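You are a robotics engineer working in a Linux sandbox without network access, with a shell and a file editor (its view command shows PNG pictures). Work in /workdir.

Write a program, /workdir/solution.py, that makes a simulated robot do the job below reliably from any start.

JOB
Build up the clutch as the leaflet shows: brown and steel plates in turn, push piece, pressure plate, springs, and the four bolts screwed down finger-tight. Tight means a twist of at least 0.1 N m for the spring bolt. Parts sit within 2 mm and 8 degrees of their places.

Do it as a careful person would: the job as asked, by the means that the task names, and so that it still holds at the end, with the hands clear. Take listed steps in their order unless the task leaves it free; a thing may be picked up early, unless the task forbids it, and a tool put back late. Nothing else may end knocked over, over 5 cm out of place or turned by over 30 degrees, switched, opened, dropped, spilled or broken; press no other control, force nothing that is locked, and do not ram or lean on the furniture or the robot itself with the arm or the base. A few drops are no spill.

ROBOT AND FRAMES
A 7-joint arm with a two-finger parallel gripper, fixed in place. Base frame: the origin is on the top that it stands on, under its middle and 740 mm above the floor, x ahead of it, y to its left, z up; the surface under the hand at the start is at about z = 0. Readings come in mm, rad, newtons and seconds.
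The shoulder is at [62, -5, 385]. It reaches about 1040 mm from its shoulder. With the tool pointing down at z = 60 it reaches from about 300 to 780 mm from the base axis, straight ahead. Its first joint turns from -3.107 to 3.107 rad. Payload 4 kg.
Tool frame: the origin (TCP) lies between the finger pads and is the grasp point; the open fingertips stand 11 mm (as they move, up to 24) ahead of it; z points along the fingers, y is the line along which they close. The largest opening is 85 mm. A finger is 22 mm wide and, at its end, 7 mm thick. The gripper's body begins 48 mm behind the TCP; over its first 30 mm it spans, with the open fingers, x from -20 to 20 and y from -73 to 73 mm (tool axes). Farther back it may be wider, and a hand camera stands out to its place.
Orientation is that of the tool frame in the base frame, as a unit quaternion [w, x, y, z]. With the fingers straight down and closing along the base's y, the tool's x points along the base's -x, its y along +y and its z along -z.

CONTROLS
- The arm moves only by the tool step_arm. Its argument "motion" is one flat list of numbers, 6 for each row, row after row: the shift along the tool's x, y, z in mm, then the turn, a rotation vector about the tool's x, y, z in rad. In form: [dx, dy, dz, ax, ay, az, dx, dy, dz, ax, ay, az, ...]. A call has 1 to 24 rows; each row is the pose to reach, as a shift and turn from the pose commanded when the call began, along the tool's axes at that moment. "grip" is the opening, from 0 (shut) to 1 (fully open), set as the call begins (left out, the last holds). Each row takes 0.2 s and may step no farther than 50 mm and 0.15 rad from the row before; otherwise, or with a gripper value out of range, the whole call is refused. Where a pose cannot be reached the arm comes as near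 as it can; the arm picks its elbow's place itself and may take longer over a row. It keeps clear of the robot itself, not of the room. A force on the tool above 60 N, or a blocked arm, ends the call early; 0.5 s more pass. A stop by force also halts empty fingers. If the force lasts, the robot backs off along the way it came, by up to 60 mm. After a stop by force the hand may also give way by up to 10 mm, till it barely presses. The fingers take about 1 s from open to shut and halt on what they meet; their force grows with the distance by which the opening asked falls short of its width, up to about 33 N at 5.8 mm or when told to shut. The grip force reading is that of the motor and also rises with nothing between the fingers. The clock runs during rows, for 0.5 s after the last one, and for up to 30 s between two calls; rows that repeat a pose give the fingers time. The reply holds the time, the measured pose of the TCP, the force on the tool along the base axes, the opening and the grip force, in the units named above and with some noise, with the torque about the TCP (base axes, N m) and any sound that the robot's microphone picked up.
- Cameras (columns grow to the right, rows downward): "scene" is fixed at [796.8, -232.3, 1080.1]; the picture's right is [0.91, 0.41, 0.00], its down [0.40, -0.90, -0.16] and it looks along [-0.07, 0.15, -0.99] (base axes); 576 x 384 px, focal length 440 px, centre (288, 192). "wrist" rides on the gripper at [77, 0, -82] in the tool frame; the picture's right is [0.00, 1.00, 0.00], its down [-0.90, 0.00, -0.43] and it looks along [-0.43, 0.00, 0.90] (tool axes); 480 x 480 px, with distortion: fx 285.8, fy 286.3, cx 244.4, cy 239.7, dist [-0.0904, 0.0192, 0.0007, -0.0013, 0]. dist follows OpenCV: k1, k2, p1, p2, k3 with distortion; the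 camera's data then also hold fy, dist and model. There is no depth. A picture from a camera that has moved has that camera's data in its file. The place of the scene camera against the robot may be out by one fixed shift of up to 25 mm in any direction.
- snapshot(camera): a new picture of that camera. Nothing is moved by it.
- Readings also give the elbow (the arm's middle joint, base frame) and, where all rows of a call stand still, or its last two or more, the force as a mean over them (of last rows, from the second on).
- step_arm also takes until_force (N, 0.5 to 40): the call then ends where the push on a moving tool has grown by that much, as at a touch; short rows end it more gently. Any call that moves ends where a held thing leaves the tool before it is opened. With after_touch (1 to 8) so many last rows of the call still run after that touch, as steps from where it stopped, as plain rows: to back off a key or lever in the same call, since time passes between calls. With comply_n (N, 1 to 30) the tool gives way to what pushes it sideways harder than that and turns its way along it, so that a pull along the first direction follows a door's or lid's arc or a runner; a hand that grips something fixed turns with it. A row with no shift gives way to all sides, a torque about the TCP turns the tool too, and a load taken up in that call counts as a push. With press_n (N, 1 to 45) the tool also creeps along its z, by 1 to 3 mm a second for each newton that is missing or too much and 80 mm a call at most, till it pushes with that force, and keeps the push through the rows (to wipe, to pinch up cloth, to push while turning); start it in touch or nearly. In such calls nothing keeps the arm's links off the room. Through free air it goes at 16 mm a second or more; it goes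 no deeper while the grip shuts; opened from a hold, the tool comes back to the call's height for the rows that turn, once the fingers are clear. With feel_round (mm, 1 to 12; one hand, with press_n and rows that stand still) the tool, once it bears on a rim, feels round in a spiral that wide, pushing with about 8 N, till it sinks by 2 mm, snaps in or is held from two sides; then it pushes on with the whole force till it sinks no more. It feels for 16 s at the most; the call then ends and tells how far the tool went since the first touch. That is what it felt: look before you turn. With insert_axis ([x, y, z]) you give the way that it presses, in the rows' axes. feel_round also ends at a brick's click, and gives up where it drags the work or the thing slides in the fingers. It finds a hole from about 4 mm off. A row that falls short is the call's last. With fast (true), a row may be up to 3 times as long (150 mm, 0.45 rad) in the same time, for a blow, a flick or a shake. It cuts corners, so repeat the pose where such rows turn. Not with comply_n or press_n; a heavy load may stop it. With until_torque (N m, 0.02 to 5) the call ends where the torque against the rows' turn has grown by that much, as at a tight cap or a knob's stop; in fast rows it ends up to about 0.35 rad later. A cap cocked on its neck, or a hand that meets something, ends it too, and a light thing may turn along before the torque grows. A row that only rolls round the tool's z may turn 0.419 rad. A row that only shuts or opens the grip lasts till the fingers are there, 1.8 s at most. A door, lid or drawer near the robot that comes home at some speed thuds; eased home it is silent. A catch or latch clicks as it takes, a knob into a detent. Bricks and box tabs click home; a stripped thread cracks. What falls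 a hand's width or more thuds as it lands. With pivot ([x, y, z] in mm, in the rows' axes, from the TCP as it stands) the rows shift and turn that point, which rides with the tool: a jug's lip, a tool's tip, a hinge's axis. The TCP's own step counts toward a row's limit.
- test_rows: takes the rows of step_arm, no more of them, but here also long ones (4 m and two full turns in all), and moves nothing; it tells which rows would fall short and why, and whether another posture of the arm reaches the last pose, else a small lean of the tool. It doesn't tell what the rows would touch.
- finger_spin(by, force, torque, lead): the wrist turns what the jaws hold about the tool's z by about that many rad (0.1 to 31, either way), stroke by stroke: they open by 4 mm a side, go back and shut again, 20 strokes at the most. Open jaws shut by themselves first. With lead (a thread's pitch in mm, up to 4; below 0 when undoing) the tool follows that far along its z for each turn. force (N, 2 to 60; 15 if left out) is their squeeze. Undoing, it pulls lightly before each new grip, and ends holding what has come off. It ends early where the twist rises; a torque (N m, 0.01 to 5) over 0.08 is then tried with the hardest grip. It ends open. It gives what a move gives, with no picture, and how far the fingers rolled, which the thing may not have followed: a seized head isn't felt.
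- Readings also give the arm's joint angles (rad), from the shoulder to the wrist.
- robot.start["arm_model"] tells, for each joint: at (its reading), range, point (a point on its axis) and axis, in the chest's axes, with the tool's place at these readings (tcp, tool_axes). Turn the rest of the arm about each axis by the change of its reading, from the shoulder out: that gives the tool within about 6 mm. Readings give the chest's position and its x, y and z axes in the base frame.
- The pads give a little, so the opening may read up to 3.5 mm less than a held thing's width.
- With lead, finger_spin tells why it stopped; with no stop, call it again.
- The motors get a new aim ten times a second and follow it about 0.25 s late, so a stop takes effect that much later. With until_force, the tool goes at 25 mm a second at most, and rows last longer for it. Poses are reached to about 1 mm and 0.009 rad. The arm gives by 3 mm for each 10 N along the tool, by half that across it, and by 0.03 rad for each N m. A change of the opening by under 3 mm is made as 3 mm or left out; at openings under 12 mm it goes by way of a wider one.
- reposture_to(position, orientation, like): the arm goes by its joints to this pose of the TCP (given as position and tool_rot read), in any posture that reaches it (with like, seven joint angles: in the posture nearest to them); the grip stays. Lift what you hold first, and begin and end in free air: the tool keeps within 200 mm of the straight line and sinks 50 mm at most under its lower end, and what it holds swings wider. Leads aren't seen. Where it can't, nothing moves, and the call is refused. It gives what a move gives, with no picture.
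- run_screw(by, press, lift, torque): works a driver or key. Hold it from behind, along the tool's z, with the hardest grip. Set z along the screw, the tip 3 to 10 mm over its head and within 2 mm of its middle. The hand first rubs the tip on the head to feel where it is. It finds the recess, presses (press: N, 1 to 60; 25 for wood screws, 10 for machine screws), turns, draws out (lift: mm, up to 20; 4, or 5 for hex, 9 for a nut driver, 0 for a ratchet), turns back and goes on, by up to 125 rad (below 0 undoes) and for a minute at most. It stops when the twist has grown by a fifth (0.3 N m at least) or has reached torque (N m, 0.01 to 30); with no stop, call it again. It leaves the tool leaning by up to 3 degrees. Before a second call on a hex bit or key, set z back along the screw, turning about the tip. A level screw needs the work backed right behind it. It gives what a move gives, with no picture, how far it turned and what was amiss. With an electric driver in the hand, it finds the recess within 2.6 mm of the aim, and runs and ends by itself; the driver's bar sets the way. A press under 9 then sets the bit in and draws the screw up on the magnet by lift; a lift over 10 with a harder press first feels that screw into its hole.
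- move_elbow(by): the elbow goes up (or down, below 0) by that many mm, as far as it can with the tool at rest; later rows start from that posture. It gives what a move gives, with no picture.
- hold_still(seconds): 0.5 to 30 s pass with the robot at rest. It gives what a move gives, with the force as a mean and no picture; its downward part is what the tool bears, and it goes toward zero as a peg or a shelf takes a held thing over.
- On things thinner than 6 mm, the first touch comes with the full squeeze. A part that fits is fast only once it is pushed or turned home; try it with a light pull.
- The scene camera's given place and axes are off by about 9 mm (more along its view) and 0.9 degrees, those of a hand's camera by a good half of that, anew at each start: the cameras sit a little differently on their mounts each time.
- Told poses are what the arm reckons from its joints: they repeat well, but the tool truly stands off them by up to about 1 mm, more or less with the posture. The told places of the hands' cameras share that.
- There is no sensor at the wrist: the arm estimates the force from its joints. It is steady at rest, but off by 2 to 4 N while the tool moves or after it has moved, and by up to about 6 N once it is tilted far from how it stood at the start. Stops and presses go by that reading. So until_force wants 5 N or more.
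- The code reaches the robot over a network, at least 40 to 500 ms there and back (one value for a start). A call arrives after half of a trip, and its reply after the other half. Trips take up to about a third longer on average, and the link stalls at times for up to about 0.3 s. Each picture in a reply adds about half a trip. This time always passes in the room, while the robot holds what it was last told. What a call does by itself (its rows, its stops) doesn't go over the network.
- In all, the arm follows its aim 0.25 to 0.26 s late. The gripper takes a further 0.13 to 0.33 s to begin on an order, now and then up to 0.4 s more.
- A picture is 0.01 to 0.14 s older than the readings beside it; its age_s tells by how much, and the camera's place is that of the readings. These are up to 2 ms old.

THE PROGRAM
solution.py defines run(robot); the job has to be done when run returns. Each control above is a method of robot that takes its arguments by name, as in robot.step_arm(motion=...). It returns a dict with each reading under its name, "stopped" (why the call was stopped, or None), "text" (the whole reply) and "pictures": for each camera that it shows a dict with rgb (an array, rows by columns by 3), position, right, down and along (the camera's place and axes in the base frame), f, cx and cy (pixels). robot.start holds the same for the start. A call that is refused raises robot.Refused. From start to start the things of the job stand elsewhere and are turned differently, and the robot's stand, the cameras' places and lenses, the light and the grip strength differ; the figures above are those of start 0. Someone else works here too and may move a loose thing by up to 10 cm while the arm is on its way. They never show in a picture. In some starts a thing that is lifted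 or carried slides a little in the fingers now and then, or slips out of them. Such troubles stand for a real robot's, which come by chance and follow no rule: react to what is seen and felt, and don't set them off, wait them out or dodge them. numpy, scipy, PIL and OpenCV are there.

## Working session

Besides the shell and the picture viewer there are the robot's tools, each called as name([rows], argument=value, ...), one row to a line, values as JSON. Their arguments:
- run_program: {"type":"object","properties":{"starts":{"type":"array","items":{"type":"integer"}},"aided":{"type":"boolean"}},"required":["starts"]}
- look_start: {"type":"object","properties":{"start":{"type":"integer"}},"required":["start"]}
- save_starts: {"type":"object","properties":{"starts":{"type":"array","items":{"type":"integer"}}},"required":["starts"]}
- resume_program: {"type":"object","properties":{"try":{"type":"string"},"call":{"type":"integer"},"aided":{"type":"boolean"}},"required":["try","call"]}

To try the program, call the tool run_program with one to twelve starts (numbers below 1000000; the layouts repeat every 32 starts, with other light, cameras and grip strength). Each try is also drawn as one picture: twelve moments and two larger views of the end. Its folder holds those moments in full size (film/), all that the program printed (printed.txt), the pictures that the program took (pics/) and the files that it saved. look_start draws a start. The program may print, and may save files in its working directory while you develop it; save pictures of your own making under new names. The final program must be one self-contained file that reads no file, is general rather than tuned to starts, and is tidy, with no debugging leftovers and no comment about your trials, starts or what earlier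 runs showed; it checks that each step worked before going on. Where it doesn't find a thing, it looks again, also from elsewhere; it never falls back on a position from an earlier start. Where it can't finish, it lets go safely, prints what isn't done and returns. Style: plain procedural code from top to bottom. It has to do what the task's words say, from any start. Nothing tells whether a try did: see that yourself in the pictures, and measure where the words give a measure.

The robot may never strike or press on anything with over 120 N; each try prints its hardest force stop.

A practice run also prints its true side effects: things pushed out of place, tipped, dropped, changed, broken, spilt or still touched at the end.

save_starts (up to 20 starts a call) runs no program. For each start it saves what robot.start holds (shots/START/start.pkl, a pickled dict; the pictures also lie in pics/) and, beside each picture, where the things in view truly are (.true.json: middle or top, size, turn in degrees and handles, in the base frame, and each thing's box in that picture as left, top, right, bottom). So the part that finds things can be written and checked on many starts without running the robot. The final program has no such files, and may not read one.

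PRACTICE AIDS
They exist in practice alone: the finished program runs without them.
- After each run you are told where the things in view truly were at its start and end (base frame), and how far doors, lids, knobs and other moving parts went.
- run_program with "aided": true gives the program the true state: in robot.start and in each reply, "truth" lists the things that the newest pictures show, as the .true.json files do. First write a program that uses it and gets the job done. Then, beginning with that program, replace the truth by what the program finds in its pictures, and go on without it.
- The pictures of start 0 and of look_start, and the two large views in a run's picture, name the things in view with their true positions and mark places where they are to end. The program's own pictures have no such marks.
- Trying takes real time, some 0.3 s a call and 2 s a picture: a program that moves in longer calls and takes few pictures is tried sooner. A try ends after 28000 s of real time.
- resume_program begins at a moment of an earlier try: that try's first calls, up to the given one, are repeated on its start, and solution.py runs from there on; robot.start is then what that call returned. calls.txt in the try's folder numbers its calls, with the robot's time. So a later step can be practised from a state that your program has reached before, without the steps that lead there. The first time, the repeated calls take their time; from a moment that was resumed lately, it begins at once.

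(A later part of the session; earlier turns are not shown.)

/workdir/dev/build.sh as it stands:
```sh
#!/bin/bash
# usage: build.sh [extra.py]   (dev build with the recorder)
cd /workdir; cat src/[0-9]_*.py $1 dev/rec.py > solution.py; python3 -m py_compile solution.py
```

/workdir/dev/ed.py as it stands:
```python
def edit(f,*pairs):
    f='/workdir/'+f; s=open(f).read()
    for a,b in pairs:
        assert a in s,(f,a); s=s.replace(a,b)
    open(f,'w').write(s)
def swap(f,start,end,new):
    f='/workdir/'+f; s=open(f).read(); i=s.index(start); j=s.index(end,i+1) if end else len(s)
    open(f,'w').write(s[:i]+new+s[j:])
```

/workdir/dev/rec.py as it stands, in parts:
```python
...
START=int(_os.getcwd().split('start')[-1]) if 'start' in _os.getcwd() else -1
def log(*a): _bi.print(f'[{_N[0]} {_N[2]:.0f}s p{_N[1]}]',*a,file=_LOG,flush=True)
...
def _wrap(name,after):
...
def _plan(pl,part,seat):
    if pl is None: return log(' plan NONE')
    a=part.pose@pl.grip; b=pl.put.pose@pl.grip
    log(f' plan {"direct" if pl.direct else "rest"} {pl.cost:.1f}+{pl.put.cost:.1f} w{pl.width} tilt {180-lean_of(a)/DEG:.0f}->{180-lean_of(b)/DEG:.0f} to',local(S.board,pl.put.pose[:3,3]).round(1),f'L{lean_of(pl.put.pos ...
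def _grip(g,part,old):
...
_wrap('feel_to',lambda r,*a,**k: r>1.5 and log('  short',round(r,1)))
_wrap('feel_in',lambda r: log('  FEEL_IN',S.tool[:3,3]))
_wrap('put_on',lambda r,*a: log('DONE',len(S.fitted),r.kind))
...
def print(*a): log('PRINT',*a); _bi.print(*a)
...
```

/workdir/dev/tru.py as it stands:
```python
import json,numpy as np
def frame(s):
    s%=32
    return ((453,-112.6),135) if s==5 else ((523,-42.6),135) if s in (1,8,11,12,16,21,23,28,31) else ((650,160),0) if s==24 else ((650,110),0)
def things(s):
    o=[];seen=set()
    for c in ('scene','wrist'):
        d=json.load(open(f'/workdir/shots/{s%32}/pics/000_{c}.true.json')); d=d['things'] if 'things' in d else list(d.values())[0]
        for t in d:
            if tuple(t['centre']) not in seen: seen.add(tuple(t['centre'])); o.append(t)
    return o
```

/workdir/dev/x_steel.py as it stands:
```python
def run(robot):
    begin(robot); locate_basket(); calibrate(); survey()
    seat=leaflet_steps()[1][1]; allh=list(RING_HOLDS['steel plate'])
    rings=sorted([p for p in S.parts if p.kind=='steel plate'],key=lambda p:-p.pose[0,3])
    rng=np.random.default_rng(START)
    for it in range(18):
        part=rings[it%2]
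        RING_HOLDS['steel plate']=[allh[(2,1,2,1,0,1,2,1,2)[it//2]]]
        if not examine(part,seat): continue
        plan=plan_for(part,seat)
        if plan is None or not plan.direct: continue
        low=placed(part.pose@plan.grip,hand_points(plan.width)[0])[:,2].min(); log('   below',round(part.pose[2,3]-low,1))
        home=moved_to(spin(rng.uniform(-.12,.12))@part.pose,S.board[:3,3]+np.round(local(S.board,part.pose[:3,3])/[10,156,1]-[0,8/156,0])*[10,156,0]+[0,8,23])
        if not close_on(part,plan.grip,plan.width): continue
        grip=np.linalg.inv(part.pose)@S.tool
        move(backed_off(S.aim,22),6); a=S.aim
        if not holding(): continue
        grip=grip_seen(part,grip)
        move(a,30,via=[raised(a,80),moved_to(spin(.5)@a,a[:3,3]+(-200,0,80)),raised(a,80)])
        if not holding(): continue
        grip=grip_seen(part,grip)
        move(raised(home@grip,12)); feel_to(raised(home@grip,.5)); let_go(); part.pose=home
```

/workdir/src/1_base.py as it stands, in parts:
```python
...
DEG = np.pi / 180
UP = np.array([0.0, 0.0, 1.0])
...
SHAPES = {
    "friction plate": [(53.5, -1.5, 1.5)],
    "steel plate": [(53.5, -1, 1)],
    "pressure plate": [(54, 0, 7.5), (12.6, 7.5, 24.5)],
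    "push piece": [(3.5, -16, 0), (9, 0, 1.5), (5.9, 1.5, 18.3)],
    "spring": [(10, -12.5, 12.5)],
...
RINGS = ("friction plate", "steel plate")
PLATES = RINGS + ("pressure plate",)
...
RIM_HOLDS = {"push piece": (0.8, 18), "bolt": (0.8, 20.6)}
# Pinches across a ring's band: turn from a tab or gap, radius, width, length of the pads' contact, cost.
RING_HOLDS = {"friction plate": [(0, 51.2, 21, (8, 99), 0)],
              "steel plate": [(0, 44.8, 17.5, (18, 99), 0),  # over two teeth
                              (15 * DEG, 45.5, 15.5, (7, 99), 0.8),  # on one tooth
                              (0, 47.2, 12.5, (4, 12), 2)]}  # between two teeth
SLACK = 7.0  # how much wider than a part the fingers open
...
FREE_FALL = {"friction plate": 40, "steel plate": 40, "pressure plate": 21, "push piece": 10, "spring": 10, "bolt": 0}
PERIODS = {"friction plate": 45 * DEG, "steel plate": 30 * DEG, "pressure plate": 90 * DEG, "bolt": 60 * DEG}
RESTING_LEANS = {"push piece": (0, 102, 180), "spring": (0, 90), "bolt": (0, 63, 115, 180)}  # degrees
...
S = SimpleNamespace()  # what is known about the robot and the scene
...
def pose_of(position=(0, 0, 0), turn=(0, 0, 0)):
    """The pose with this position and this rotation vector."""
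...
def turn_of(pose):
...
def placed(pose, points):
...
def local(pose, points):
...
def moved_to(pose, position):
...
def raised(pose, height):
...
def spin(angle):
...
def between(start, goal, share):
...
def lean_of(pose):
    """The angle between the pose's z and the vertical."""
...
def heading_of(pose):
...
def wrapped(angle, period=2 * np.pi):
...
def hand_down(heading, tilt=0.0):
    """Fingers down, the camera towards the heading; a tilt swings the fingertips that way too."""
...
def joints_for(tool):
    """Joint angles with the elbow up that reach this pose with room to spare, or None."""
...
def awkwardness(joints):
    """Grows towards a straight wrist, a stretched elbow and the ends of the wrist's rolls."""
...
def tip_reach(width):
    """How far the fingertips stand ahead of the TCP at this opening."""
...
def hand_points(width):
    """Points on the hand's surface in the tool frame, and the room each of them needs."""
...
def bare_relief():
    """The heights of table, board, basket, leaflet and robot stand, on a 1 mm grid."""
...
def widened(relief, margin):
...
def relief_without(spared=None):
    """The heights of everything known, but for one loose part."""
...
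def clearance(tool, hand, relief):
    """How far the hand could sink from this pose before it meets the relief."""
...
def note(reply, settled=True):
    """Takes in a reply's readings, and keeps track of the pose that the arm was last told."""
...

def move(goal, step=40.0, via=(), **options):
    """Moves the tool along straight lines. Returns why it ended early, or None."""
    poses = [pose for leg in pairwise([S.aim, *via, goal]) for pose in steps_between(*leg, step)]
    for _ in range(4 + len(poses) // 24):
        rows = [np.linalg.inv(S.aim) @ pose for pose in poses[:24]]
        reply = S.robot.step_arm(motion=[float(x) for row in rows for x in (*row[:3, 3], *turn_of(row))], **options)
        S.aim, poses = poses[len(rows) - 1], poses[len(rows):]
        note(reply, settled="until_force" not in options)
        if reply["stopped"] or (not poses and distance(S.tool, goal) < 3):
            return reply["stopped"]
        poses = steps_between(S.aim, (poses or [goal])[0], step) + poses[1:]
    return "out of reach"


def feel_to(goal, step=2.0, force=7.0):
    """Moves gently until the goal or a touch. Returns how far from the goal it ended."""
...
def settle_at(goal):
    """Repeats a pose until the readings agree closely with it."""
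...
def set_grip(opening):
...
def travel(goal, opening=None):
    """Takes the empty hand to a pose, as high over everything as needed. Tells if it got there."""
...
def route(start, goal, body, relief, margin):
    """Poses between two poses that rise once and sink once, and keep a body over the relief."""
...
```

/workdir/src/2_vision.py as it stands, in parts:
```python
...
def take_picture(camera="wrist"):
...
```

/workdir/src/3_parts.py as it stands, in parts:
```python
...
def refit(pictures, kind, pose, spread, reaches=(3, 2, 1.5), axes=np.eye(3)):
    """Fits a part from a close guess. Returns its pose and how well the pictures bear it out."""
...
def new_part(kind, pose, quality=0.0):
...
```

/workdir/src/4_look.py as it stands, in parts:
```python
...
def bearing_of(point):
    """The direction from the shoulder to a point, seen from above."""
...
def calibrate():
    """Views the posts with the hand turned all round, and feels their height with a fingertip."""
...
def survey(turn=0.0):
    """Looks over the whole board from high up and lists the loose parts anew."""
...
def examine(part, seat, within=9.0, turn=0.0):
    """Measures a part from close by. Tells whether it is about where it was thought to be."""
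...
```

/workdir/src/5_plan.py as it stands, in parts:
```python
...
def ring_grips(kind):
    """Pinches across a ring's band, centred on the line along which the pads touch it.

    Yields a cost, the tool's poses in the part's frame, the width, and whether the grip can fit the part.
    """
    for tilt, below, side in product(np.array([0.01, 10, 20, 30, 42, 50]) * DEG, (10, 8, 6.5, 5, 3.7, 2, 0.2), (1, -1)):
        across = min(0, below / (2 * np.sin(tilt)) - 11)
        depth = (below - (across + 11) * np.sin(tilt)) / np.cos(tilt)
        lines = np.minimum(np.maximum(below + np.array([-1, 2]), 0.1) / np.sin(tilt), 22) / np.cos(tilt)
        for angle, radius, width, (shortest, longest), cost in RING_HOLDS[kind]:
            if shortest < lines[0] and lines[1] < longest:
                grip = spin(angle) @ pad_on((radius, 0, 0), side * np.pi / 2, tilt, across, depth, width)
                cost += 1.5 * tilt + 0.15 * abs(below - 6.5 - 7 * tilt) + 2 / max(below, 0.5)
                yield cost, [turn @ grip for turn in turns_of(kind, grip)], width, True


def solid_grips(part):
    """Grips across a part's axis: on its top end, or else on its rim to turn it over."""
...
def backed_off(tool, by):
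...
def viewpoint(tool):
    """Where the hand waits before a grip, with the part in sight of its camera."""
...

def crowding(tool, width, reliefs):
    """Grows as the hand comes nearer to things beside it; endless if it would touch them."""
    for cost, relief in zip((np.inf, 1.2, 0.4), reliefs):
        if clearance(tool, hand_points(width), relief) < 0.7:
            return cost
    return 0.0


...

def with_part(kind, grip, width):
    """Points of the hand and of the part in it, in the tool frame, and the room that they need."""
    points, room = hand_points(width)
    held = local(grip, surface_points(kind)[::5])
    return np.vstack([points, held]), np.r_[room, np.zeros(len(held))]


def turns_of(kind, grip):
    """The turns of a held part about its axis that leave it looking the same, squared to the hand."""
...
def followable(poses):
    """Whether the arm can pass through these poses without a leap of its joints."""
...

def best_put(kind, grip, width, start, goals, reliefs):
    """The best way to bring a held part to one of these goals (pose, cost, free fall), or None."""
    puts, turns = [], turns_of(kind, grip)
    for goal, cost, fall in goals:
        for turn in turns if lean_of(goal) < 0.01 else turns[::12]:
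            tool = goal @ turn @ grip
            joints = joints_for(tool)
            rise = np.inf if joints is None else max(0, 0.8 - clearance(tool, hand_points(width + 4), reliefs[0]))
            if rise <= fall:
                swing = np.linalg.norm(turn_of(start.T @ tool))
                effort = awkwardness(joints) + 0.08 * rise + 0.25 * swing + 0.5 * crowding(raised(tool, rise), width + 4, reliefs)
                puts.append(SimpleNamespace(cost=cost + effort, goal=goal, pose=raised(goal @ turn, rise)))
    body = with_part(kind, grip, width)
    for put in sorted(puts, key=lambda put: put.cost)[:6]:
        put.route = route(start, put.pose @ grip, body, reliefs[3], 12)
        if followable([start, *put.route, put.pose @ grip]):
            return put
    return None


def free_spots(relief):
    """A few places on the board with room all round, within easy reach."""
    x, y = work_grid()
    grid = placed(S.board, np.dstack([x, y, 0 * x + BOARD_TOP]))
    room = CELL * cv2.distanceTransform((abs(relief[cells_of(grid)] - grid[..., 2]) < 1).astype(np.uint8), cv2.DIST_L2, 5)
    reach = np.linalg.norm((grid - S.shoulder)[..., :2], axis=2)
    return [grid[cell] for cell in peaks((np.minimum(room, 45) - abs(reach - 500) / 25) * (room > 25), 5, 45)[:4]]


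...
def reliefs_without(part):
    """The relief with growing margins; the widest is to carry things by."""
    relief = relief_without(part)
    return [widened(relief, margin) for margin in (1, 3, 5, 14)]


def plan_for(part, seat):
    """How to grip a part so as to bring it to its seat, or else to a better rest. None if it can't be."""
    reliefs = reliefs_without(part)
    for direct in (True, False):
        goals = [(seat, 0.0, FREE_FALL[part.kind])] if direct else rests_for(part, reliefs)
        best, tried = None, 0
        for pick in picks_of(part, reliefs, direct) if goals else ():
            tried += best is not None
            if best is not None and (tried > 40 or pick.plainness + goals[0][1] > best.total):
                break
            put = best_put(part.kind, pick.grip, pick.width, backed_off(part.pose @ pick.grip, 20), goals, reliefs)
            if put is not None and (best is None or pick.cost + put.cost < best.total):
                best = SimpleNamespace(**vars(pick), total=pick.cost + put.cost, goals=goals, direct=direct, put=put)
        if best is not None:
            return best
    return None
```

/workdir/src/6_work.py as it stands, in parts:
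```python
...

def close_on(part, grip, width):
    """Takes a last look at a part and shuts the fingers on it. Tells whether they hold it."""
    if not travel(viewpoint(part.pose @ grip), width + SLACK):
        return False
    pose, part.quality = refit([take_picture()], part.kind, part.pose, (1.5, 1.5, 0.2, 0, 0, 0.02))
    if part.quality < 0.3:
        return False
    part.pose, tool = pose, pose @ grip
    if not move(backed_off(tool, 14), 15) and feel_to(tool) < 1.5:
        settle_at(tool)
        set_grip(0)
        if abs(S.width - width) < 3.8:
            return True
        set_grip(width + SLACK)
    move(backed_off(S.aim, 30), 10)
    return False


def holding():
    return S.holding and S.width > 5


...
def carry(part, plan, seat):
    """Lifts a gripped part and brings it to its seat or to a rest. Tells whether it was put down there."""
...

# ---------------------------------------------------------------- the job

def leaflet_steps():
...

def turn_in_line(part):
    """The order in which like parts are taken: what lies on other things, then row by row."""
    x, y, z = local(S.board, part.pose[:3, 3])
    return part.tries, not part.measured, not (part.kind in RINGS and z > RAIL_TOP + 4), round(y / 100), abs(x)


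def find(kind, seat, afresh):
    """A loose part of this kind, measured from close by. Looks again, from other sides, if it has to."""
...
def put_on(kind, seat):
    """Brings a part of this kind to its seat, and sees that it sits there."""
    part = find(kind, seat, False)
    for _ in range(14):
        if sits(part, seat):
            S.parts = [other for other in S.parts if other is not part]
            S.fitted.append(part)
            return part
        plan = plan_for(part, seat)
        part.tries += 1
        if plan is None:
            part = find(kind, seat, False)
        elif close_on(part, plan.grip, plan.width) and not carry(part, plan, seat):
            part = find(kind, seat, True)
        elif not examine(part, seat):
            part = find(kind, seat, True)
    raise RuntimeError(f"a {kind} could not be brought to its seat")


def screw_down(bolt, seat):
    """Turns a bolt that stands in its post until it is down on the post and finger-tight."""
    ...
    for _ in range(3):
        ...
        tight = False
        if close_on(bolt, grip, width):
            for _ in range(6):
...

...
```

```bash
cd /workdir; python3 - <<'E'
exec(open('/workdir/dev/ed.py').read())
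edit('dev/x_steel.py',("calibrate(); survey()\n","""calibrate()
    if START==4:
        base=S.board@spin(45*DEG)
        for x,d in ((0,6),(0,7.5),(0,9),(0,10.5),(0,12),(0,13.5),(0,15),(9,9),(9,11),(12,9),(12,11)):
            t=moved_to(hand_down(heading_of(base)-np.pi/2),placed(base,(31.46+d,x,97+tip_reach(0))))
            if d==6: travel(raised(t,20))
            move(raised(t,5)); settle_at(raised(t,5)); feel_to(raised(t,-27),1.0,6); log('PROBE',x,d,round(t[2,3]-S.tool[2,3],1),local(base,S.tool[:3,3])-(31.46,0,0)); move(raised(S.aim,35))
    survey()
"""))
E
dev/build.sh dev/x_steel.py
```

```text
(no output)
```

run_program(starts=[3,4], aided=true)

```text
start 3: the program ran to its end; ended at 539 s after 298 calls; force stops 0; side effects: none; picture: runs/017_start3/film.png
truly, at the start (base frame, mm): friction plate middle [470.0, -38.0, 24.0], turned 0.0 degrees; steel clutch plate middle [830.0, -38.0, 23.0], turned 7.0 degrees; friction plate middle [320.0, -38.0, 24.0], turned 14.0 degrees; steel clutch plate middle [980.0, -38.0, 23.0], turned 21.0 degrees; friction plate middle [470.0, 118.0, 24.0], turned 28.0 degrees; steel clutch plate middle [980.0, 118.0, 23.0], turned 35.0 degrees; friction plate middle [320.0, 118.0, 24.0], turned 42.0 degrees; brass push piece middle [650.0, 0.0, 31.0], turned 0.0 degrees; pressure plate middle [830.0, 118.0, 34.0], turned 0.0 degrees; clutch spring middle [575.0, -42.0, 25.0], turned 0.0 degrees; clutch spring middle [625.0, -42.0, 25.0], turned 50.0 degrees; clutch spring middle [675.0, -42.0, 25.0], turned 100.0 degrees; clutch spring middle [725.0, -42.0, 25.0], turned 150.0 degrees; spring bolt middle [696.0, -138.0, 13.0], turned 61.0 degrees; spring bolt middle [478.0, -127.0,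 13.0], turned -120.0 degrees; spring bolt middle [670.0, -95.0, 27.0], turned 0.0 degrees
truly, at the end (base frame, mm): friction plate middle [470.0, -38.0, 24.0], turned 0.0 degrees; steel clutch plate middle [830.0, -38.0, 23.0], turned 8.0 degrees; friction plate middle [320.0, -38.0, 24.0], turned 14.0 degrees; steel clutch plate middle [793.0, -29.0, 25.0], turned 54.0 degrees; friction plate middle [470.0, 118.0, 24.0], turned 28.0 degrees; steel clutch plate middle [954.0, 120.0, 23.0], turned 30.0 degrees; friction plate middle [320.0, 118.0, 24.0], turned 42.0 degrees; pressure plate middle [830.0, 118.0, 34.0], turned 0.0 degrees; clutch spring middle [575.0, -42.0, 25.0], turned 0.0 degrees; clutch spring middle [625.0, -42.0, 25.0], turned 50.0 degrees; clutch spring middle [725.0, -42.0, 25.0], turned 150.0 degrees; spring bolt middle [696.0, -138.0, 13.0], turned 61.0 degrees; spring bolt middle [478.0, -127.0, 13.0], turned -120.0 degrees; spring bolt middle [670.0, -95.0, 27.0], turned 0.0 degrees; spring bolt middle [553.0, -136.0, 13.0], turned -157.0 degrees; clutch parts board middle [650.0, 40.0, 14.0], turned 0.0 degrees

start 4: the program ran to its end; ended at 596 s after 352 calls; force stops 0; side effects: none; picture: runs/017_start4/film.png
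truly, at the start (base frame, mm): friction plate middle [470.0, -38.0, 24.0], turned 0.0 degrees; steel clutch plate middle [830.0, -38.0, 23.0], turned 7.0 degrees; friction plate middle [320.0, -38.0, 24.0], turned 14.0 degrees; steel clutch plate middle [980.0, -38.0, 23.0], turned 21.0 degrees; friction plate middle [470.0, 118.0, 24.0], turned 28.0 degrees; steel clutch plate middle [980.0, 118.0, 23.0], turned 35.0 degrees; friction plate middle [320.0, 118.0, 24.0], turned 42.0 degrees; brass push piece middle [609.0, 6.0, 30.0], turned 42.0 degrees; pressure plate middle [830.0, 118.0, 34.0], turned 0.0 degrees; clutch spring middle [575.0, -42.0, 25.0], turned 0.0 degrees; clutch spring middle [625.0, -60.0, 25.0], turned -86.0 degrees; clutch spring middle [665.0, -57.0, 25.0], turned -135.0 degrees; clutch spring middle [740.0, -26.0, 25.0], turned -131.0 degrees; spring bolt middle [625.0, -132.0, 13.0], turned -103.0 degrees; spring bolt middle [630.0, -95.0, 27.0], turned 0.0 degrees; spring bolt middle [753.0, -134.0, 13.0], turned 152.0 degrees
truly, at the end (base frame, mm): friction plate middle [470.0, -38.0, 24.0], turned 0.0 degrees; steel clutch plate middle [830.0, -38.0, 23.0], turned 7.0 degrees; friction plate middle [320.0, -38.0, 24.0], turned 14.0 degrees; steel clutch plate middle [971.0, -37.0, 23.0], turned 22.0 degrees; friction plate middle [470.0, 118.0, 24.0], turned 28.0 degrees; steel clutch plate middle [979.0, 119.0, 23.0], turned 40.0 degrees; friction plate middle [320.0, 118.0, 24.0], turned 42.0 degrees; brass push piece middle [609.0, 6.0, 30.0], turned 42.0 degrees; pressure plate middle [830.0, 118.0, 34.0], turned 0.0 degrees; clutch spring middle [575.0, -42.0, 25.0], turned 0.0 degrees; clutch spring middle [625.0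, -60.0, 25.0], turned -86.0 degrees; clutch spring middle [665.0, -57.0, 25.0], turned -135.0 degrees; spring bolt middle [625.0, -132.0, 13.0], turned -103.0 degrees; spring bolt middle [630.0, -95.0, 27.0], turned 0.0 degrees; spring bolt middle [753.0, -134.0, 13.0], turned 152.0 degrees; spring bolt middle [673.0, -138.0, 13.0], turned 45.0 degrees
```

```bash
cd /workdir; grep PROBE runs/017_start4/log.txt; for s in 3 4; do grep -v -e PROBE -e SURVEY -e exam -e short runs/017_start$s/log.txt | sed -e 's/steel  \[[^]]*\]//' -e 's/^\[[^]]*\]//' -e 's/; the commanded.*//' -e 's/to \[.*//'| cut -c1-110 | head -75; echo; done
```

```text
[33 76s p11] PROBE 0 6 5.9 [  6.29   0.43 115.36]
[40 86s p11] PROBE 0 7.5 5.8 [  6.92  -0.06 115.46]
[45 95s p11] PROBE 0 9 6.0 [  9.19   0.22 115.26]
[53 107s p11] PROBE 0 10.5 8.9 [ 11.59  -0.05 112.36]
[61 119s p11] PROBE 0 12 16.0 [ 12.65  -0.12 105.26]
[69 133s p11] PROBE 0 13.5 27.1 [13.43  0.52 94.16]
[77 147s p11] PROBE 0 15 26.1 [15.41  0.38 95.16]
[82 155s p11] PROBE 9 9 7.2 [ 10.01   9.14 114.06]
[88 167s p11] PROBE 9 11 25.2 [11.78  9.35 96.06]
[96 182s p11] PROBE 12 9 27.2 [ 9.51 12.17 94.06]
[102 194s p11] PROBE 12 11 27.3 [11.35 12.18 93.96]
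 cal [650.3  109.41  -0.56] -0.04
  plan direct 9.3+3.2 w12.5 tilt 50->50 
    below 3.7
   close True w 12.1  L0 y5 q0.80 |err [-0.2 -0.1 -0.1] L0 y0
   held  L0 y5 q0.06 |err [ 3.8  1.  13.8] L16 y-3 moved [0. 0. 0.] [ 0. -0. -0.]
 STOP step_arm move stopped in row 3: the held thing left the tool
  plan direct 6.8+4.2 w12.5 tilt 42->42 
    below 3.7
   close True w 12.1  L0 y-8 q0.83 |err [ 0.2 -0.2 -0.4] L0 y1
 STOP step_arm move stopped in row 4: the held thing left the tool
  plan direct 4.2+5.9 w15.5 tilt 42->42 
    below 5.0
   close True w 14.5  L0 y9 q0.91 |err [ 0.5 -0.6 -0.4] L0 y0
   held  L1 y10 q0.87 |err [ 0.4 -0.7 -0.3] L0 y1 moved [-0.1 -0.3  0.1] [-1.1  0.2 -0.4]
   held  L2 y10 q0.77 |err [ 1.  -1.2 -0.6] L0 y1 moved [-0.  -0.5  0.1] [-0.5  0.6 -0.7]
  plan direct 5.8+4.5 w15.5 tilt 42->42 
    below 5.0
   close True w 14.5  L0 y-1 q0.80 |err [ 1.  -0.4 -0.2] L0 y0
   held  L0 y-1 q0.63 |err [ 1.1 -1.3  0.4] L0 y0 moved [ 0.1 -0.1  0. ] [ 0.1  0.  -0.2]
   held  L0 y-1 q0.62 |err [ 2.1 -1.1 -0.4] L1 y0 moved [ 0.3 -0.   0. ] [ 0.3 -0.3  0.2]
  plan direct 9.0+4.7 w12.5 tilt 49->50 
    below 3.7
   close True w 12.1  L1 y13 q0.87 |err [ 0.  -0.5 -0.2] L0 y0
   held  L1 y13 q0.04 |err [ 3.3  1.5 12.2] L14 y-3 moved [-0.  0. -0.] [ 0. -0. -0.]
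 STOP step_arm move stopped in row 3: the held thing left the tool
  plan direct 5.5+4.8 w12.5 tilt 42->42 
    below 3.7
   close True w 12.1  L0 y-0 q0.92 |err [ 0.  -0.4  0.1] L0 y-0
 STOP step_arm move stopped in row 4: the held thing left the tool
  plan direct 4.6+5.9 w15.5 tilt 42->42 
    below 5.0
   close True w 14.5  L0 y12 q0.90 |err [-0.  -0.  -0.1] L0 y0
   held  L1 y13 q0.89 |err [-0.4 -1.3  0.1] L0 y1 moved [-0.6 -0.3  0. ] [-1.3  0.1 -0.3]
   held  L1 y13 q0.88 |err [ 0.1 -0.7 -0. ] L0 y1 moved [ 0.3 -0.2  0. ] [-0.1  0.2  0. ]
  plan direct 4.5+5.5 w15.5 tilt 42->42 
    below 5.0
   close True w 14.5  L0 y14 q0.86 |err [-0.  -0.2 -0.3] L0 y-1
   held  L2 y14 q0.77 |err [ 0.2  0.5 -0.6] L0 y-1 moved [0.6 0.6 0.1] [0.9 0.3 1.2]
   held  L1 y14 q0.80 |err [-0.   0.5 -0. ] L0 y-1 moved [-0.4  0.1 -0. ] [-0.  -0.  -0.1]
  plan NONE
  plan NONE
  plan NONE
  plan NONE
  plan direct 6.1+4.7 w12.5 tilt 42->42 
    below 3.7
   close True w 12.1  L0 y11 q0.91 |err [-0.2 -0.1 -0.2] L0 y-0
 STOP step_arm move stopped in row 4: the held thing left the tool
  plan direct 7.6+3.4 w12.5 tilt 42->42 
    below 3.7
   close True w 12.1  L0 y10 q0.76 |err [ 0.7 -0.2 -0.3] L0 y-0
   held  L1 y10 q0.59 |err [-0.2 -0.3  0.1] L1 y-1 moved [ 1.6 -0.2 -1.7] [-0.4  0.1  1.4]
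 STOP step_arm move stopped in row 14: the held thing left the tool
  plan direct 5.4+5.4 w15.5 tilt 42->42 
    below 5.0
   close True w 14.5  L0 y-6 q0.86 |err [-0.5  0.6 -0.2] L0 y0
   held  L2 y-6 q0.74 |err [-0.3  1.3 -0.9] L0 y0 moved [0.7 0.5 0.1] [1.2 0.5 0.9]
   held  L1 y-6 q0.81 |err [ 0.3  0.1 -0.1] L0 y0 moved [-0.9  0.1 -0. ] [-0.2 -0.1 -0.1]
  plan direct 6.1+4.6 w12.5 tilt 42->42 
    below 3.7
   close True w 12.4  L0 y-6 q0.88 |err [ 0.6  0.1 -0.6] L0 y0
   held  L0 y-6 q0.02 |err [ 5.1  0.6 12.4] L15 y-4 moved [-0.  0. -0.] [-0.  0.  0.]
 STOP step_arm move stopped in row 3: the held thing left the tool
 cpu 24

 cal [651.16 107.96   0.24] -0.12
  plan direct 9.2+3.2 w12.5 tilt 50->50 
    below 3.7
   close True w 11.9  L0 y4 q0.76 |err [ 1.6 -3.  -0.4] L0 y-1
   held  L1 y5 q0.75 |err [ 1.9 -2.7 -0.3] L1 y-0 moved [-0.3 -0.1 -0.1] [-1.5  0.1 -0.7]
   held  L1 y5 q0.72 |err [ 2.2 -2.  -0.8] L1 y-1 moved [-1.7  0.  -0. ] [0.2 0.2 0.9]
  plan direct 6.1+4.2 w12.5 tilt 42->42 
    below 2.9
   close True w 11.9  L1 y-10 q0.82 |err [ 0.8 -2.6  0.3] L0 y-1
   held  L2 y-10 q0.05 |err [ 6.9 -2.4  9.5] L11 y-8 moved [ 0.  0. -0.] [-0. -0. -0.]
   held  L2 y-10 q0.06 |err [ 8.3 -2.   9.5] L12 y-9 moved [-0. -0. -0.] [-0.  0.  0.]
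  plan NONE
  plan NONE
  plan direct 6.1+4.7 w12.5 tilt 42->42 
    below 3.7
   close True w 11.9  L0 y11 q0.83 |err [ 2.  -2.3 -0.2] L0 y-0
   held  L1 y11 q0.81 |err [ 1.9 -3.2 -0.4] L1 y0 moved [0.9 0.1 0. ] [0.3 0.2 0.7]
   held  L1 y10 q0.81 |err [ 2.4 -3.  -0.8] L1 y0 moved [-3.2 -0.3  1.4] [ 0.5  0.4 -0.5]
  plan direct 6.8+4.1 w12.5 tilt 42->42 
    below 3.7
   close True w 12.5  L0 y0 q0.81 |err [ 0.9 -2.9 -0.6] L0 y-1
   held  L2 y1 q0.74 |err [ 1.4 -2.7 -2.2] L2 y-1 moved [-2.5  0.7  2.3] [ 0.5 -0.8  1.5]
   held  L2 y2 q0.67 |err [ 1.8 -2.2 -2.4] L3 y-0 moved [-0.   0.2 -0. ] [-0.   0.7  0.8]
  plan NONE
  plan NONE
  plan NONE
  plan NONE
  plan NONE
  plan NONE
  plan direct 6.9+3.0 w12.5 tilt 42->42 
    below 3.7
   close True w 11.9  L0 y-14 q0.82 |err [ 1.5 -2.9 -0.4] L0 y-1
   held  L2 y-14 q0.82 |err [ 1.5 -3.2  0.6] L2 y-0 moved [ 0.1 -0.1  0.1] [-1.3 -0.6 -1.4]
   held  L4 y13 q0.40 |err [ 3.  -2.8 -0.7] L12 y1 moved [-7.3 -0.1  8. ] [ 0.8  0.7 -3.2]
  plan direct 7.1+4.2 w12.5 tilt 42->42 
    below 3.7
   close True w 12.5  L0 y-5 q0.80 |err [ 1.4 -3.  -0.1] L0 y-1
   held  L2 y-4 q0.80 |err [ 0.6 -2.9 -0.7] L1 y-1 moved [-2.5 -0.4  0.7] [ 0.6 -1.   1.6]
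   held  L2 y-3 q0.74 |err [ 0.5 -3.1 -0.4] L2 y-2 moved [-0.3 -0.1 -0. ] [0.2 0.3 0.8]
  plan NONE
  plan NONE
  plan direct 6.8+3.0 w12.5 tilt 42->42 
    below 3.7
   close True w 15.9  L0 y-13 q0.87 |err [ 1.7 -2.2 -0.3] L0 y-1
   held  L2 y-9 q0.63 |err [ 2.8 -2.6 -2. ] L2 y12 moved [-7.   0.8  1.3] [-1.9  1.7  2.8]
   held  L0 y-9 q0.66 |err [ 2.1 -2.8 -3.4] L3 y11 moved [-2.5 -0.8  1.4] [ 0.3 -1.5  0.2]
  plan direct 7.1+4.2 w12.5 tilt 42->42 
    below 3.7
   close True w 12.5  L0 y-6 q0.80 |err [ 0.5 -3.  -0.2] L0 y-1
   held  L3 y-5 q0.73 |err [ 0.  -2.9  0.2] L3 y-1 moved [-3.5 -0.4  0.1] [ 1.6 -1.6  1.8]
   held  L4 y-5 q0.76 |err [-0.2 -2.8  0.6] L3 y-2 moved [-0.2  0.1  0. ] [0.9 0.3 1.1]
 cpu 27
```

```bash
cd /workdir; export OMP_NUM_THREADS=1; cat > dev/t_far.py <<'E'
exec(open('/workdir/dev/off.py').read())
S.board=pose_of((651.2,108,0)); S.leaflet_foot=np.full(1200,130.); S.bare=bare_relief(); S.parts=[]
RING_HOLDS['steel plate']=RING_HOLDS['steel plate'][:2]
for y in (-148,8):
  for yaw in (0,4,8,12,15,-4,-8,-12):
    part=new_part('steel plate',S.board@pose_of((330,y,23),yaw*DEG*UP),1); R=reliefs_without(part); o=[]
    for cost,poses,width,_ in ring_grips(part.kind):
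        for g in list(poses)+list(poses@spin(np.pi)):
            t=part.pose@g; j=joints_for(t)
            if j is None: continue
            below=23-placed(t,hand_points(width)[0])[:,2].min(); d=local(part.pose,t[:3,3])
            o.append((round(180-lean_of(t)/DEG),round(below,1),width,round(np.arctan2(t[1,1],t[0,1])/DEG)%180,round(j[3],2),round(clearance(t,hand_points(width+SLACK),R[0]),1),round(clearance(t,hand_points(width+4),relief_without(part)),1),joints_for(viewpoint(t)) is not None))
    print(y,yaw,sorted(set(x for x in o if x[-2]>0.7)))
E
python3 dev/t_far.py | sed 's/np.float64//g' | cut -c1-400
```

```text
-148 0 [(42, (5.0), 15.5, 75, (0.53), -3.7, 1.3, True), (42, (5.0), 15.5, 105, (0.51), -3.7, 1.3, True), (50, (5.0), 15.5, 75, (0.51), -3.8, 1.7, True), (50, (5.0), 15.5, 75, (0.75), -3.8, 2.3, True), (50, (5.0), 15.5, 105, (0.73), -3.8, 2.3, True), (50, (6.5), 15.5, 75, (0.74), -5.3, 0.8, True), (50, (6.5), 15.5, 105, (0.72), -5.3, 0.8, True)]
-148 4 [(42, (5.0), 15.5, 79, (0.52), -3.7, 2.6, True), (42, (6.5), 15.5, 79, (0.52), -5.2, 1.1, True), (50, (5.0), 15.5, 79, (0.6), -3.8, 2.3, True), (50, (5.0), 15.5, 79, (0.75), -3.8, 2.3, True), (50, (6.5), 15.5, 79, (0.59), -5.3, 0.8, True), (50, (6.5), 15.5, 79, (0.74), -5.3, 0.8, True)]
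-148 8 [(42, (5.0), 15.5, 83, (0.5), -3.7, 2.6, True), (42, (6.5), 15.5, 83, (0.5), -5.2, 1.1, True), (50, (5.0), 15.5, 83, (0.66), -3.8, 2.3, True), (50, (5.0), 15.5, 83, (0.73), -3.8, 2.3, True), (50, (6.5), 15.5, 83, (0.65), -5.3, 0.8, True), (50, (6.5), 15.5, 83, (0.73), -5.3, 0.8, True)]
-148 12 [(42, (5.0), 15.5, 87, (0.45), -3.7, 2.6, True), (42, (5.0), 15.5, 87, (0.46), -3.7, 2.6, True), (42, (6.5), 15.5, 87, (0.45), -5.2, 1.1, True), (42, (6.5), 15.5, 87, (0.46), -5.2, 1.1, True), (50, (5.0), 15.5, 87, (0.7), -3.8, 2.3, True), (50, (5.0), 15.5, 87, (0.71), -3.8, 2.3, True), (50, (6.5), 15.5, 87, (0.7), -5.3, 0.8, True)]
-148 15 [(42, (5.0), 15.5, 90, (0.42), -3.7, 2.6, True), (42, (5.0), 15.5, 90, (0.48), -3.7, 2.6, True), (42, (6.5), 15.5, 90, (0.48), -5.2, 1.1, True), (50, (5.0), 15.5, 90, (0.68), -3.8, 2.3, True), (50, (5.0), 15.5, 90, (0.72), -3.8, 2.3, True), (50, (6.5), 15.5, 90, (0.68), -5.3, 0.8, True), (50, (6.5), 15.5, 90, (0.72), -5.3, 0.8, True)]
-148 -4 [(42, (5.0), 15.5, 101, (0.53), -3.7, 2.6, True), (42, (6.5), 15.5, 101, (0.52), -5.2, 1.1, True), (50, (5.0), 15.5, 101, (0.49), -3.8, 2.3, True), (50, (5.0), 15.5, 101, (0.74), -3.8, 2.3, True), (50, (6.5), 15.5, 101, (0.48), -5.3, 0.8, True), (50, (6.5), 15.5, 101, (0.74), -5.3, 0.8, True)]
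-148 -8 [(42, (5.0), 15.5, 97, (0.52), -3.7, 2.6, True), (42, (6.5), 15.5, 97, (0.52), -5.2, 1.1, True), (50, (5.0), 15.5, 97, (0.58), -3.8, 2.3, True), (50, (5.0), 15.5, 97, (0.75), -3.8, 2.3, True), (50, (6.5), 15.5, 97, (0.57), -5.3, 0.8, True), (50, (6.5), 15.5, 97, (0.74), -5.3, 0.8, True)]
-148 -12 [(42, (5.0), 15.5, 93, (0.51), -3.7, 2.6, True), (42, (6.5), 15.5, 93, (0.51), -5.2, 1.1, True), (50, (5.0), 15.5, 93, (0.64), -3.8, 2.3, True), (50, (5.0), 15.5, 93, (0.74), -3.8, 2.3, True), (50, (6.5), 15.5, 93, (0.64), -5.3, 0.8, True), (50, (6.5), 15.5, 93, (0.73), -5.3, 0.8, True)]
8 0 [(42, (5.0), 15.5, 105, (0.44), -3.7, 1.3, True), (50, (5.0), 15.5, 75, (0.64), -3.8, 2.3, True), (50, (5.0), 15.5, 105, (0.55), -3.8, 1.7, True), (50, (5.0), 15.5, 105, (0.7), -3.8, 2.3, True), (50, (6.5), 15.5, 75, (0.63), -5.3, 0.8, True), (50, (6.5), 15.5, 105, (0.69), -5.3, 0.8, True)]
8 4 [(42, (5.0), 15.5, 79, (0.43), -3.7, 2.6, True), (42, (6.5), 15.5, 79, (0.43), -5.2, 1.1, True), (50, (5.0), 15.5, 79, (0.67), -3.8, 2.3, True), (50, (6.5), 15.5, 79, (0.67), -5.3, 0.8, True)]
8 8 [(42, (5.0), 15.5, 83, (0.45), -3.7, 2.6, True), (42, (6.5), 15.5, 83, (0.45), -5.2, 1.1, True), (50, (5.0), 15.5, 83, (0.69), -3.8, 2.3, True), (50, (6.5), 15.5, 83, (0.69), -5.3, 0.8, True)]
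8 12 [(42, (5.0), 15.5, 87, (0.45), -3.7, 2.6, True), (42, (6.5), 15.5, 87, (0.45), -5.2, 1.1, True), (50, (5.0), 15.5, 87, (0.5), -3.8, 2.3, True), (50, (5.0), 15.5, 87, (0.7), -3.8, 2.3, True), (50, (6.5), 15.5, 87, (0.49), -5.3, 0.8, True), (50, (6.5), 15.5, 87, (0.69), -5.3, 0.8, True)]
8 15 [(42, (5.0), 15.5, 90, (0.44), -3.7, 2.6, True), (42, (6.5), 15.5, 90, (0.44), -5.2, 1.1, True), (50, (5.0), 15.5, 90, (0.56), -3.8, 2.3, True), (50, (5.0), 15.5, 90, (0.69), -3.8, 2.3, True), (50, (6.5), 15.5, 90, (0.55), -5.3, 0.8, True), (50, (6.5), 15.5, 90, (0.69), -5.3, 0.8, True)]
8 -4 [(50, (5.0), 15.5, 101, (0.61), -3.8, 2.3, True), (50, (5.0), 15.5, 101, (0.68), -3.8, 2.3, True), (50, (6.5), 15.5, 101, (0.6), -5.3, 0.8, True), (50, (6.5), 15.5, 101, (0.68), -5.3, 0.8, True)]
8 -8 [(50, (5.0), 15.5, 97, (0.65), -3.8, 2.3, True), (50, (6.5), 15.5, 97, (0.65), -5.3, 0.8, True)]
8 -12 [(42, (5.0), 15.5, 93, (0.42), -3.7, 2.6, True), (50, (5.0), 15.5, 93, (0.6), -3.8, 2.3, True), (50, (5.0), 15.5, 93, (0.68), -3.8, 2.3, True), (50, (6.5), 15.5, 93, (0.6), -5.3, 0.8, True), (50, (6.5), 15.5, 93, (0.68), -5.3, 0.8, True)]
```

```bash
cd /workdir; python3 - <<'E'
exec(open('/workdir/dev/ed.py').read())
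swap('src/1_base.py','# Pinches across a ring','PERIODS =','''# Pinches across a ring's band: turn from a tab or gap, radius, width, shortest line of contact, cost.
RING_HOLDS = {"friction plate": [(0, 51.2, 21, 8, 0)],
              "steel plate": [(0, 44.8, 17.5, 18, 0), (15 * DEG, 45.5, 15.5, 7, 0.8)]}  # two teeth, or one
# Ways to close in on a part, the roomiest first: extra opening, gap to its neighbours, cost.
APPROACHES = ((8, 5, 0), (8, 3, 0.4), (7, 1, 1.2), (4.5, 1, 2), (4.5, 0, 3))
# From how high a part may be let go to slide down to its seat.
HIGHEST_RELEASE = {"friction plate": 86, "steel plate": 91, "pressure plate": 87, "push piece": 75, "spring": 95, "bolt": 106.1}
''')
edit('src/5_plan.py',
 ('''        lines = np.minimum(np.maximum(below + np.array([-1, 2]), 0.1) / np.sin(tilt), 22) / np.cos(tilt)
        for angle, radius, width, (shortest, longest), cost in RING_HOLDS[kind]:
            if shortest < lines[0] and lines[1] < longest:
''','''        contact = min(max(below - 1, 0.1) / np.sin(tilt), 22) / np.cos(tilt)
        for angle, radius, width, shortest, cost in RING_HOLDS[kind]:
            if contact > shortest:
'''))
swap('src/5_plan.py','def crowding','def with_part','''def approach_to(tool, width, reliefs):
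    """The roomiest way for the open fingers to stand at a pose: its cost and its opening."""
    for slack, margin, cost in APPROACHES:
        if clearance(tool, hand_points(width + slack), reliefs[margin]) > 0.7:
            return cost, width + slack
    return np.inf, width


def picks_of(part, reliefs, final_only):
    """Ways to grip a part where it lies, the plainest grips first."""
    grips = ring_grips(part.kind) if part.kind in RINGS else solid_grips(part)
    for plainness, poses, width, final in sorted(grips, key=lambda grip: grip[0]):
        for flip in (0, np.pi) if final or not final_only else ():
            options = []
            for grip in poses @ spin(flip):
                tool = part.pose @ grip
                joints = joints_for(tool) if abs(tool[2, 1]) < 0.8 else None
                if joints is not None:
                    options.append((plainness + awkwardness(joints) + 2 * abs(tool[2, 1]), grip, tool))
            best = SimpleNamespace(cost=np.inf)
            for cost, grip, tool in sorted(options, key=lambda option: option[0]):
                if cost < best.cost and clearance(tool, hand_points(width), reliefs[0]) > 0.7:
                    crowding, opening = approach_to(tool, width, reliefs)
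                    waiting = viewpoint(tool)
                    if (cost + crowding < best.cost and joints_for(waiting) is not None
                            and clearance(waiting, hand_points(opening), reliefs[5]) > 2):
                        best = SimpleNamespace(plainness=plainness, cost=cost + crowding, grip=grip, width=width, opening=opening)
            if best.cost < np.inf:
                yield best


''')
swap('src/5_plan.py','def best_put','def free_spots','''def best_put(kind, grip, width, start, goals, reliefs):
    """The best way to bring a held part to one of these goals (pose, cost, free fall), or None."""
    puts, turns, hand = [], turns_of(kind, grip), hand_points(width + 4)
    for goal, cost, fall in goals:
        for turn in turns if lean_of(goal) < 0.01 else turns[::12]:
            tool = goal @ turn @ grip
            joints = joints_for(tool)
            rise = np.inf if joints is None else max(0, 0.8 - clearance(tool, hand, reliefs[1]))
            if rise <= fall:
                swing = np.linalg.norm(turn_of(start.T @ tool))
                crowding = 0.6 * (clearance(raised(tool, rise), hand, reliefs[3]) < 0.7)
                effort = awkwardness(joints) + 0.08 * rise + 0.25 * swing + crowding
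                puts.append(SimpleNamespace(cost=cost + effort, goal=goal, pose=raised(goal @ turn, rise)))
    body = with_part(kind, grip, width)
    for put in sorted(puts, key=lambda put: put.cost)[:6]:
        put.route = route(start, put.pose @ grip, body, reliefs[14], 12)
        if followable([start, *put.route, put.pose @ grip]):
            return put
    return None


''')
edit('src/5_plan.py',
 ('''    """The relief with growing margins; the widest is to carry things by."""
    relief = relief_without(part)
    return [widened(relief, margin) for margin in (1, 3, 5, 14)]''','''    """The relief widened by several margins; the widest is to carry things by."""
    relief = relief_without(part)
    return {margin: widened(relief, margin) for margin in (0, 1, 3, 5, 14)}'''),
 ("goals = [(seat, 0.0, FREE_FALL[part.kind])] if direct","goals = [(seat, 0.0, HIGHEST_RELEASE[part.kind] + S.board[2, 3] - seat[2, 3])] if direct"))
swap('src/6_work.py','def close_on','def holding','''def close_on(part, pick):
    """Takes a last look at a part and shuts the fingers on it. Tells whether they hold it."""
    if not travel(viewpoint(part.pose @ pick.grip), pick.opening):
        return False
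    pose, part.quality = refit([take_picture()], part.kind, part.pose, (1.5, 1.5, 0.2, 0, 0, 0.02))
    if part.quality < 0.3:
        return False
    part.pose = pose
    for aside in (0, 1.2, -1.2):
        tool = pose @ pick.grip @ pose_of((0, aside, 0))
        if move(backed_off(tool, 14), 15):
            break
        settle_at(backed_off(tool, 14))
        if feel_to(tool) < 1.2:
            settle_at(tool)
            set_grip(0)
            part.pose = moved_to(pose, pose[:3, 3] + tool[:3, 1] * local(pose @ pick.grip, S.tool[:3, 3])[1])
            if abs(S.width - pick.width) < 3:
                return True
            set_grip(pick.opening)
            break
    move(backed_off(S.aim, 30), 10)
    return False


''')
edit('src/6_work.py',
 ("close_on(part, plan.grip, plan.width)","close_on(part, plan)"),
 ("if close_on(bolt, grip, width):","if close_on(bolt, SimpleNamespace(grip=grip, width=width, opening=width + 8)):"),
 ('''    return part.tries, not part.measured,''','''    return not in_basket(part), part.tries, not part.measured,'''),
 ('''def turn_in_line''','''def in_basket(part):
    return np.linalg.norm((part.pose - S.board)[:2, 3]) < 60


def turn_in_line'''),
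 ('''        plan = plan_for(part, seat)
        part.tries += 1
        if plan is None:
''','''        part.tries += 1
        if hangs(part, seat) and part.tries % 4:
            slide_home(part, seat)
        elif (plan := plan_for(part, seat)) is None:
'''),
 ('''            part = find(kind, seat, False)
        elif close_on(part, plan) and not carry(part, plan, seat):
            part = find(kind, seat, True)
        elif not examine(part, seat):
''','''            part = find(kind, seat, False)
            continue
        elif close_on(part, plan) and not carry(part, plan, seat):
            part = find(kind, seat, True)
            continue
        if not examine(part, seat):
'''),
 ('''# ---------------------------------------------------------------- the job
''','''def hangs(part, seat):
    """Whether a plate lies over its seat but hasn't dropped."""
    return part.kind in PLATES and np.linalg.norm((part.pose - seat)[:2, 3]) < 9 and lean_of(part.pose) < 20 * DEG


def slide_home(part, seat):
    """Presses both open fingertips on a plate that hangs over its seat, and slides it until it drops."""
    top = placed(part.pose, SHAPES[part.kind][0][2] * UP)
    turn = wrapped(heading_of(seat) - heading_of(part.pose), PERIODS[part.kind])
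    heading = bearing_of(top)
    if lean_of(part.pose) > 2 * DEG:
        heading += wrapped(np.arctan2(part.pose[1, 2], part.pose[0, 2]) + np.pi / 2 - heading, np.pi)
    tool = moved_to(hand_down(heading), top + tip_reach(85) * UP)
    if not travel(raised(tool, 14 + 50 * np.sin(lean_of(part.pose))), 85):
        return
    feel_to(raised(tool, -3), 1.5)
    home = moved_to(spin(turn) @ S.aim, (*seat[:2, 3], S.aim[2, 3]))
    poses = [between(S.aim, home, share) for share in np.linspace(0, 1, 12)] + [home @ spin(0.04 * np.sin(k * np.pi / 4)) for k in range(9)]
    note(S.robot.step_arm(motion=rows_to(poses), press_n=6))
    S.aim = S.tool
    move(raised(S.aim, 40), 10)
    part.pose = seat


# ---------------------------------------------------------------- the job
'''))
edit('src/1_base.py',
 ('''def move(goal''','''def rows_to(poses):
    """Poses as the arm's rows: shifts and turns from the pose that it was last told."""
    steps = [np.linalg.inv(S.aim) @ pose for pose in poses]
    return [float(x) for step in steps for x in (*step[:3, 3], *turn_of(step))]


def move(goal'''),
 ('''        rows = [np.linalg.inv(S.aim) @ pose for pose in poses[:24]]
        reply = S.robot.step_arm(motion=[float(x) for row in rows for x in (*row[:3, 3], *turn_of(row))], **options)
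        S.aim, poses = poses[len(rows) - 1], poses[len(rows):]
''','''        reply = S.robot.step_arm(motion=rows_to(poses[:24]), **options)
        S.aim, poses = poses[:24][-1], poses[24:]
'''))
edit('dev/rec.py',("_wrap('feel_in'","_wrap('slide_home',lambda r,*a: log('  SLIDE_HOME'))\n_wrap('feel_in'"),("w{pl.width} tilt","w{pl.width}/{pl.opening} tilt"))
E
cat > dev/lg.sh <<'E'
#!/bin/bash
# usage: lg.sh RUN [from] [count]
sed -e 's/; the commanded.*//' -e 's/  */ /g' -e 's/\[ /[/g' -e 's/ \]/]/g' -e 's/ exam True/ ex/' -e 's/ close True/ cl/' /workdir/runs/$1/log.txt | tail -n +${2:-1} | head -${3:-400} | cut -c1-${4:-330}
E
chmod +x dev/lg.sh; export OMP_NUM_THREADS=1; python3 dev/t_plan.py 014_start2 | grep  -e steel -e frict;  python3 dev/t_plan.py 014_start16 | grep  -e steel ; dev/build.sh
```

```text
 fricti [-330 -148   25] L0 0.2s cost 2.0+3.4 w21 tilt 20->20 q [0.1 0.4 0. ] [0.4 1.  0.9] z 75.0
 steel  [ 330 -147   23] L0 0.1s cost 5.3+6.1 w15.5 tilt 42->42 q [-0.2  0.4  0.3] [-1.2  0.8  2.4] z 90.3
 fricti [-180    8   25] L0 0.2s cost 1.9+2.3 w21 tilt 10->10 q [-0.1  0.6 -0.3] [-0.   1.2 -0.1] z 72.2
 steel  [ 179 -147   25] L0 0.2s cost 2.2+2.7 w17.5 tilt 10->10 q [0.2 1.3 1.6] [0.2 0.9 1.1] z 77.5
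 fricti [-330    8   25] L0 0.2s cost 1.2+2.6 w21 tilt 20->20 q [0.6 0.5 0.3] [0.3 1.2 1.1] z 78.0
 steel  [329   9  24] L0 0.1s cost 7.1+5.2 w15.5 tilt 42->42 q [-0.4  0.4  0.5] [-1.2  0.8  2.4] z 90.3
 fricti [-180 -148   25] L0 0.2s cost 0.6+1.9 w21 tilt 0->0 q [0.  0.4 1.7] [0.  1.  1.4] z 75.0
 steel  [331   9  24] L0 0.3s cost 0.9+3.9 w17.5 tilt 20->20 q [0.  0.6 0. ] [0.3 0.9 0.5] z 89.1
 steel  [ 331 -147   24] L0 0.2s cost 3.6+1.7 w17.5 tilt 0->0 q [ 0.   0.3 -1.7] [ 0.   0.5 -0.6] z 74.3
 steel  [ 181 -147   24] L0 0.2s cost 2.2+3.1 w17.5 tilt 20->20 q [0.1 1.  0.2] [0.3 0.9 0.5] z 89.1
```

```bash
cd /workdir; python3 - <<'E'
exec(open('/workdir/dev/ed.py').read())
edit('src/5_plan.py',("""    puts, turns, hand = [], turns_of(kind, grip), hand_points(width + 4)
""","""    puts, turns = [], turns_of(kind, grip)
    hand = [np.concatenate(both) for both in zip(hand_points(width), hand_points(width + 4))]
"""))
E
dev/build.sh
```

```text
(no output)
```

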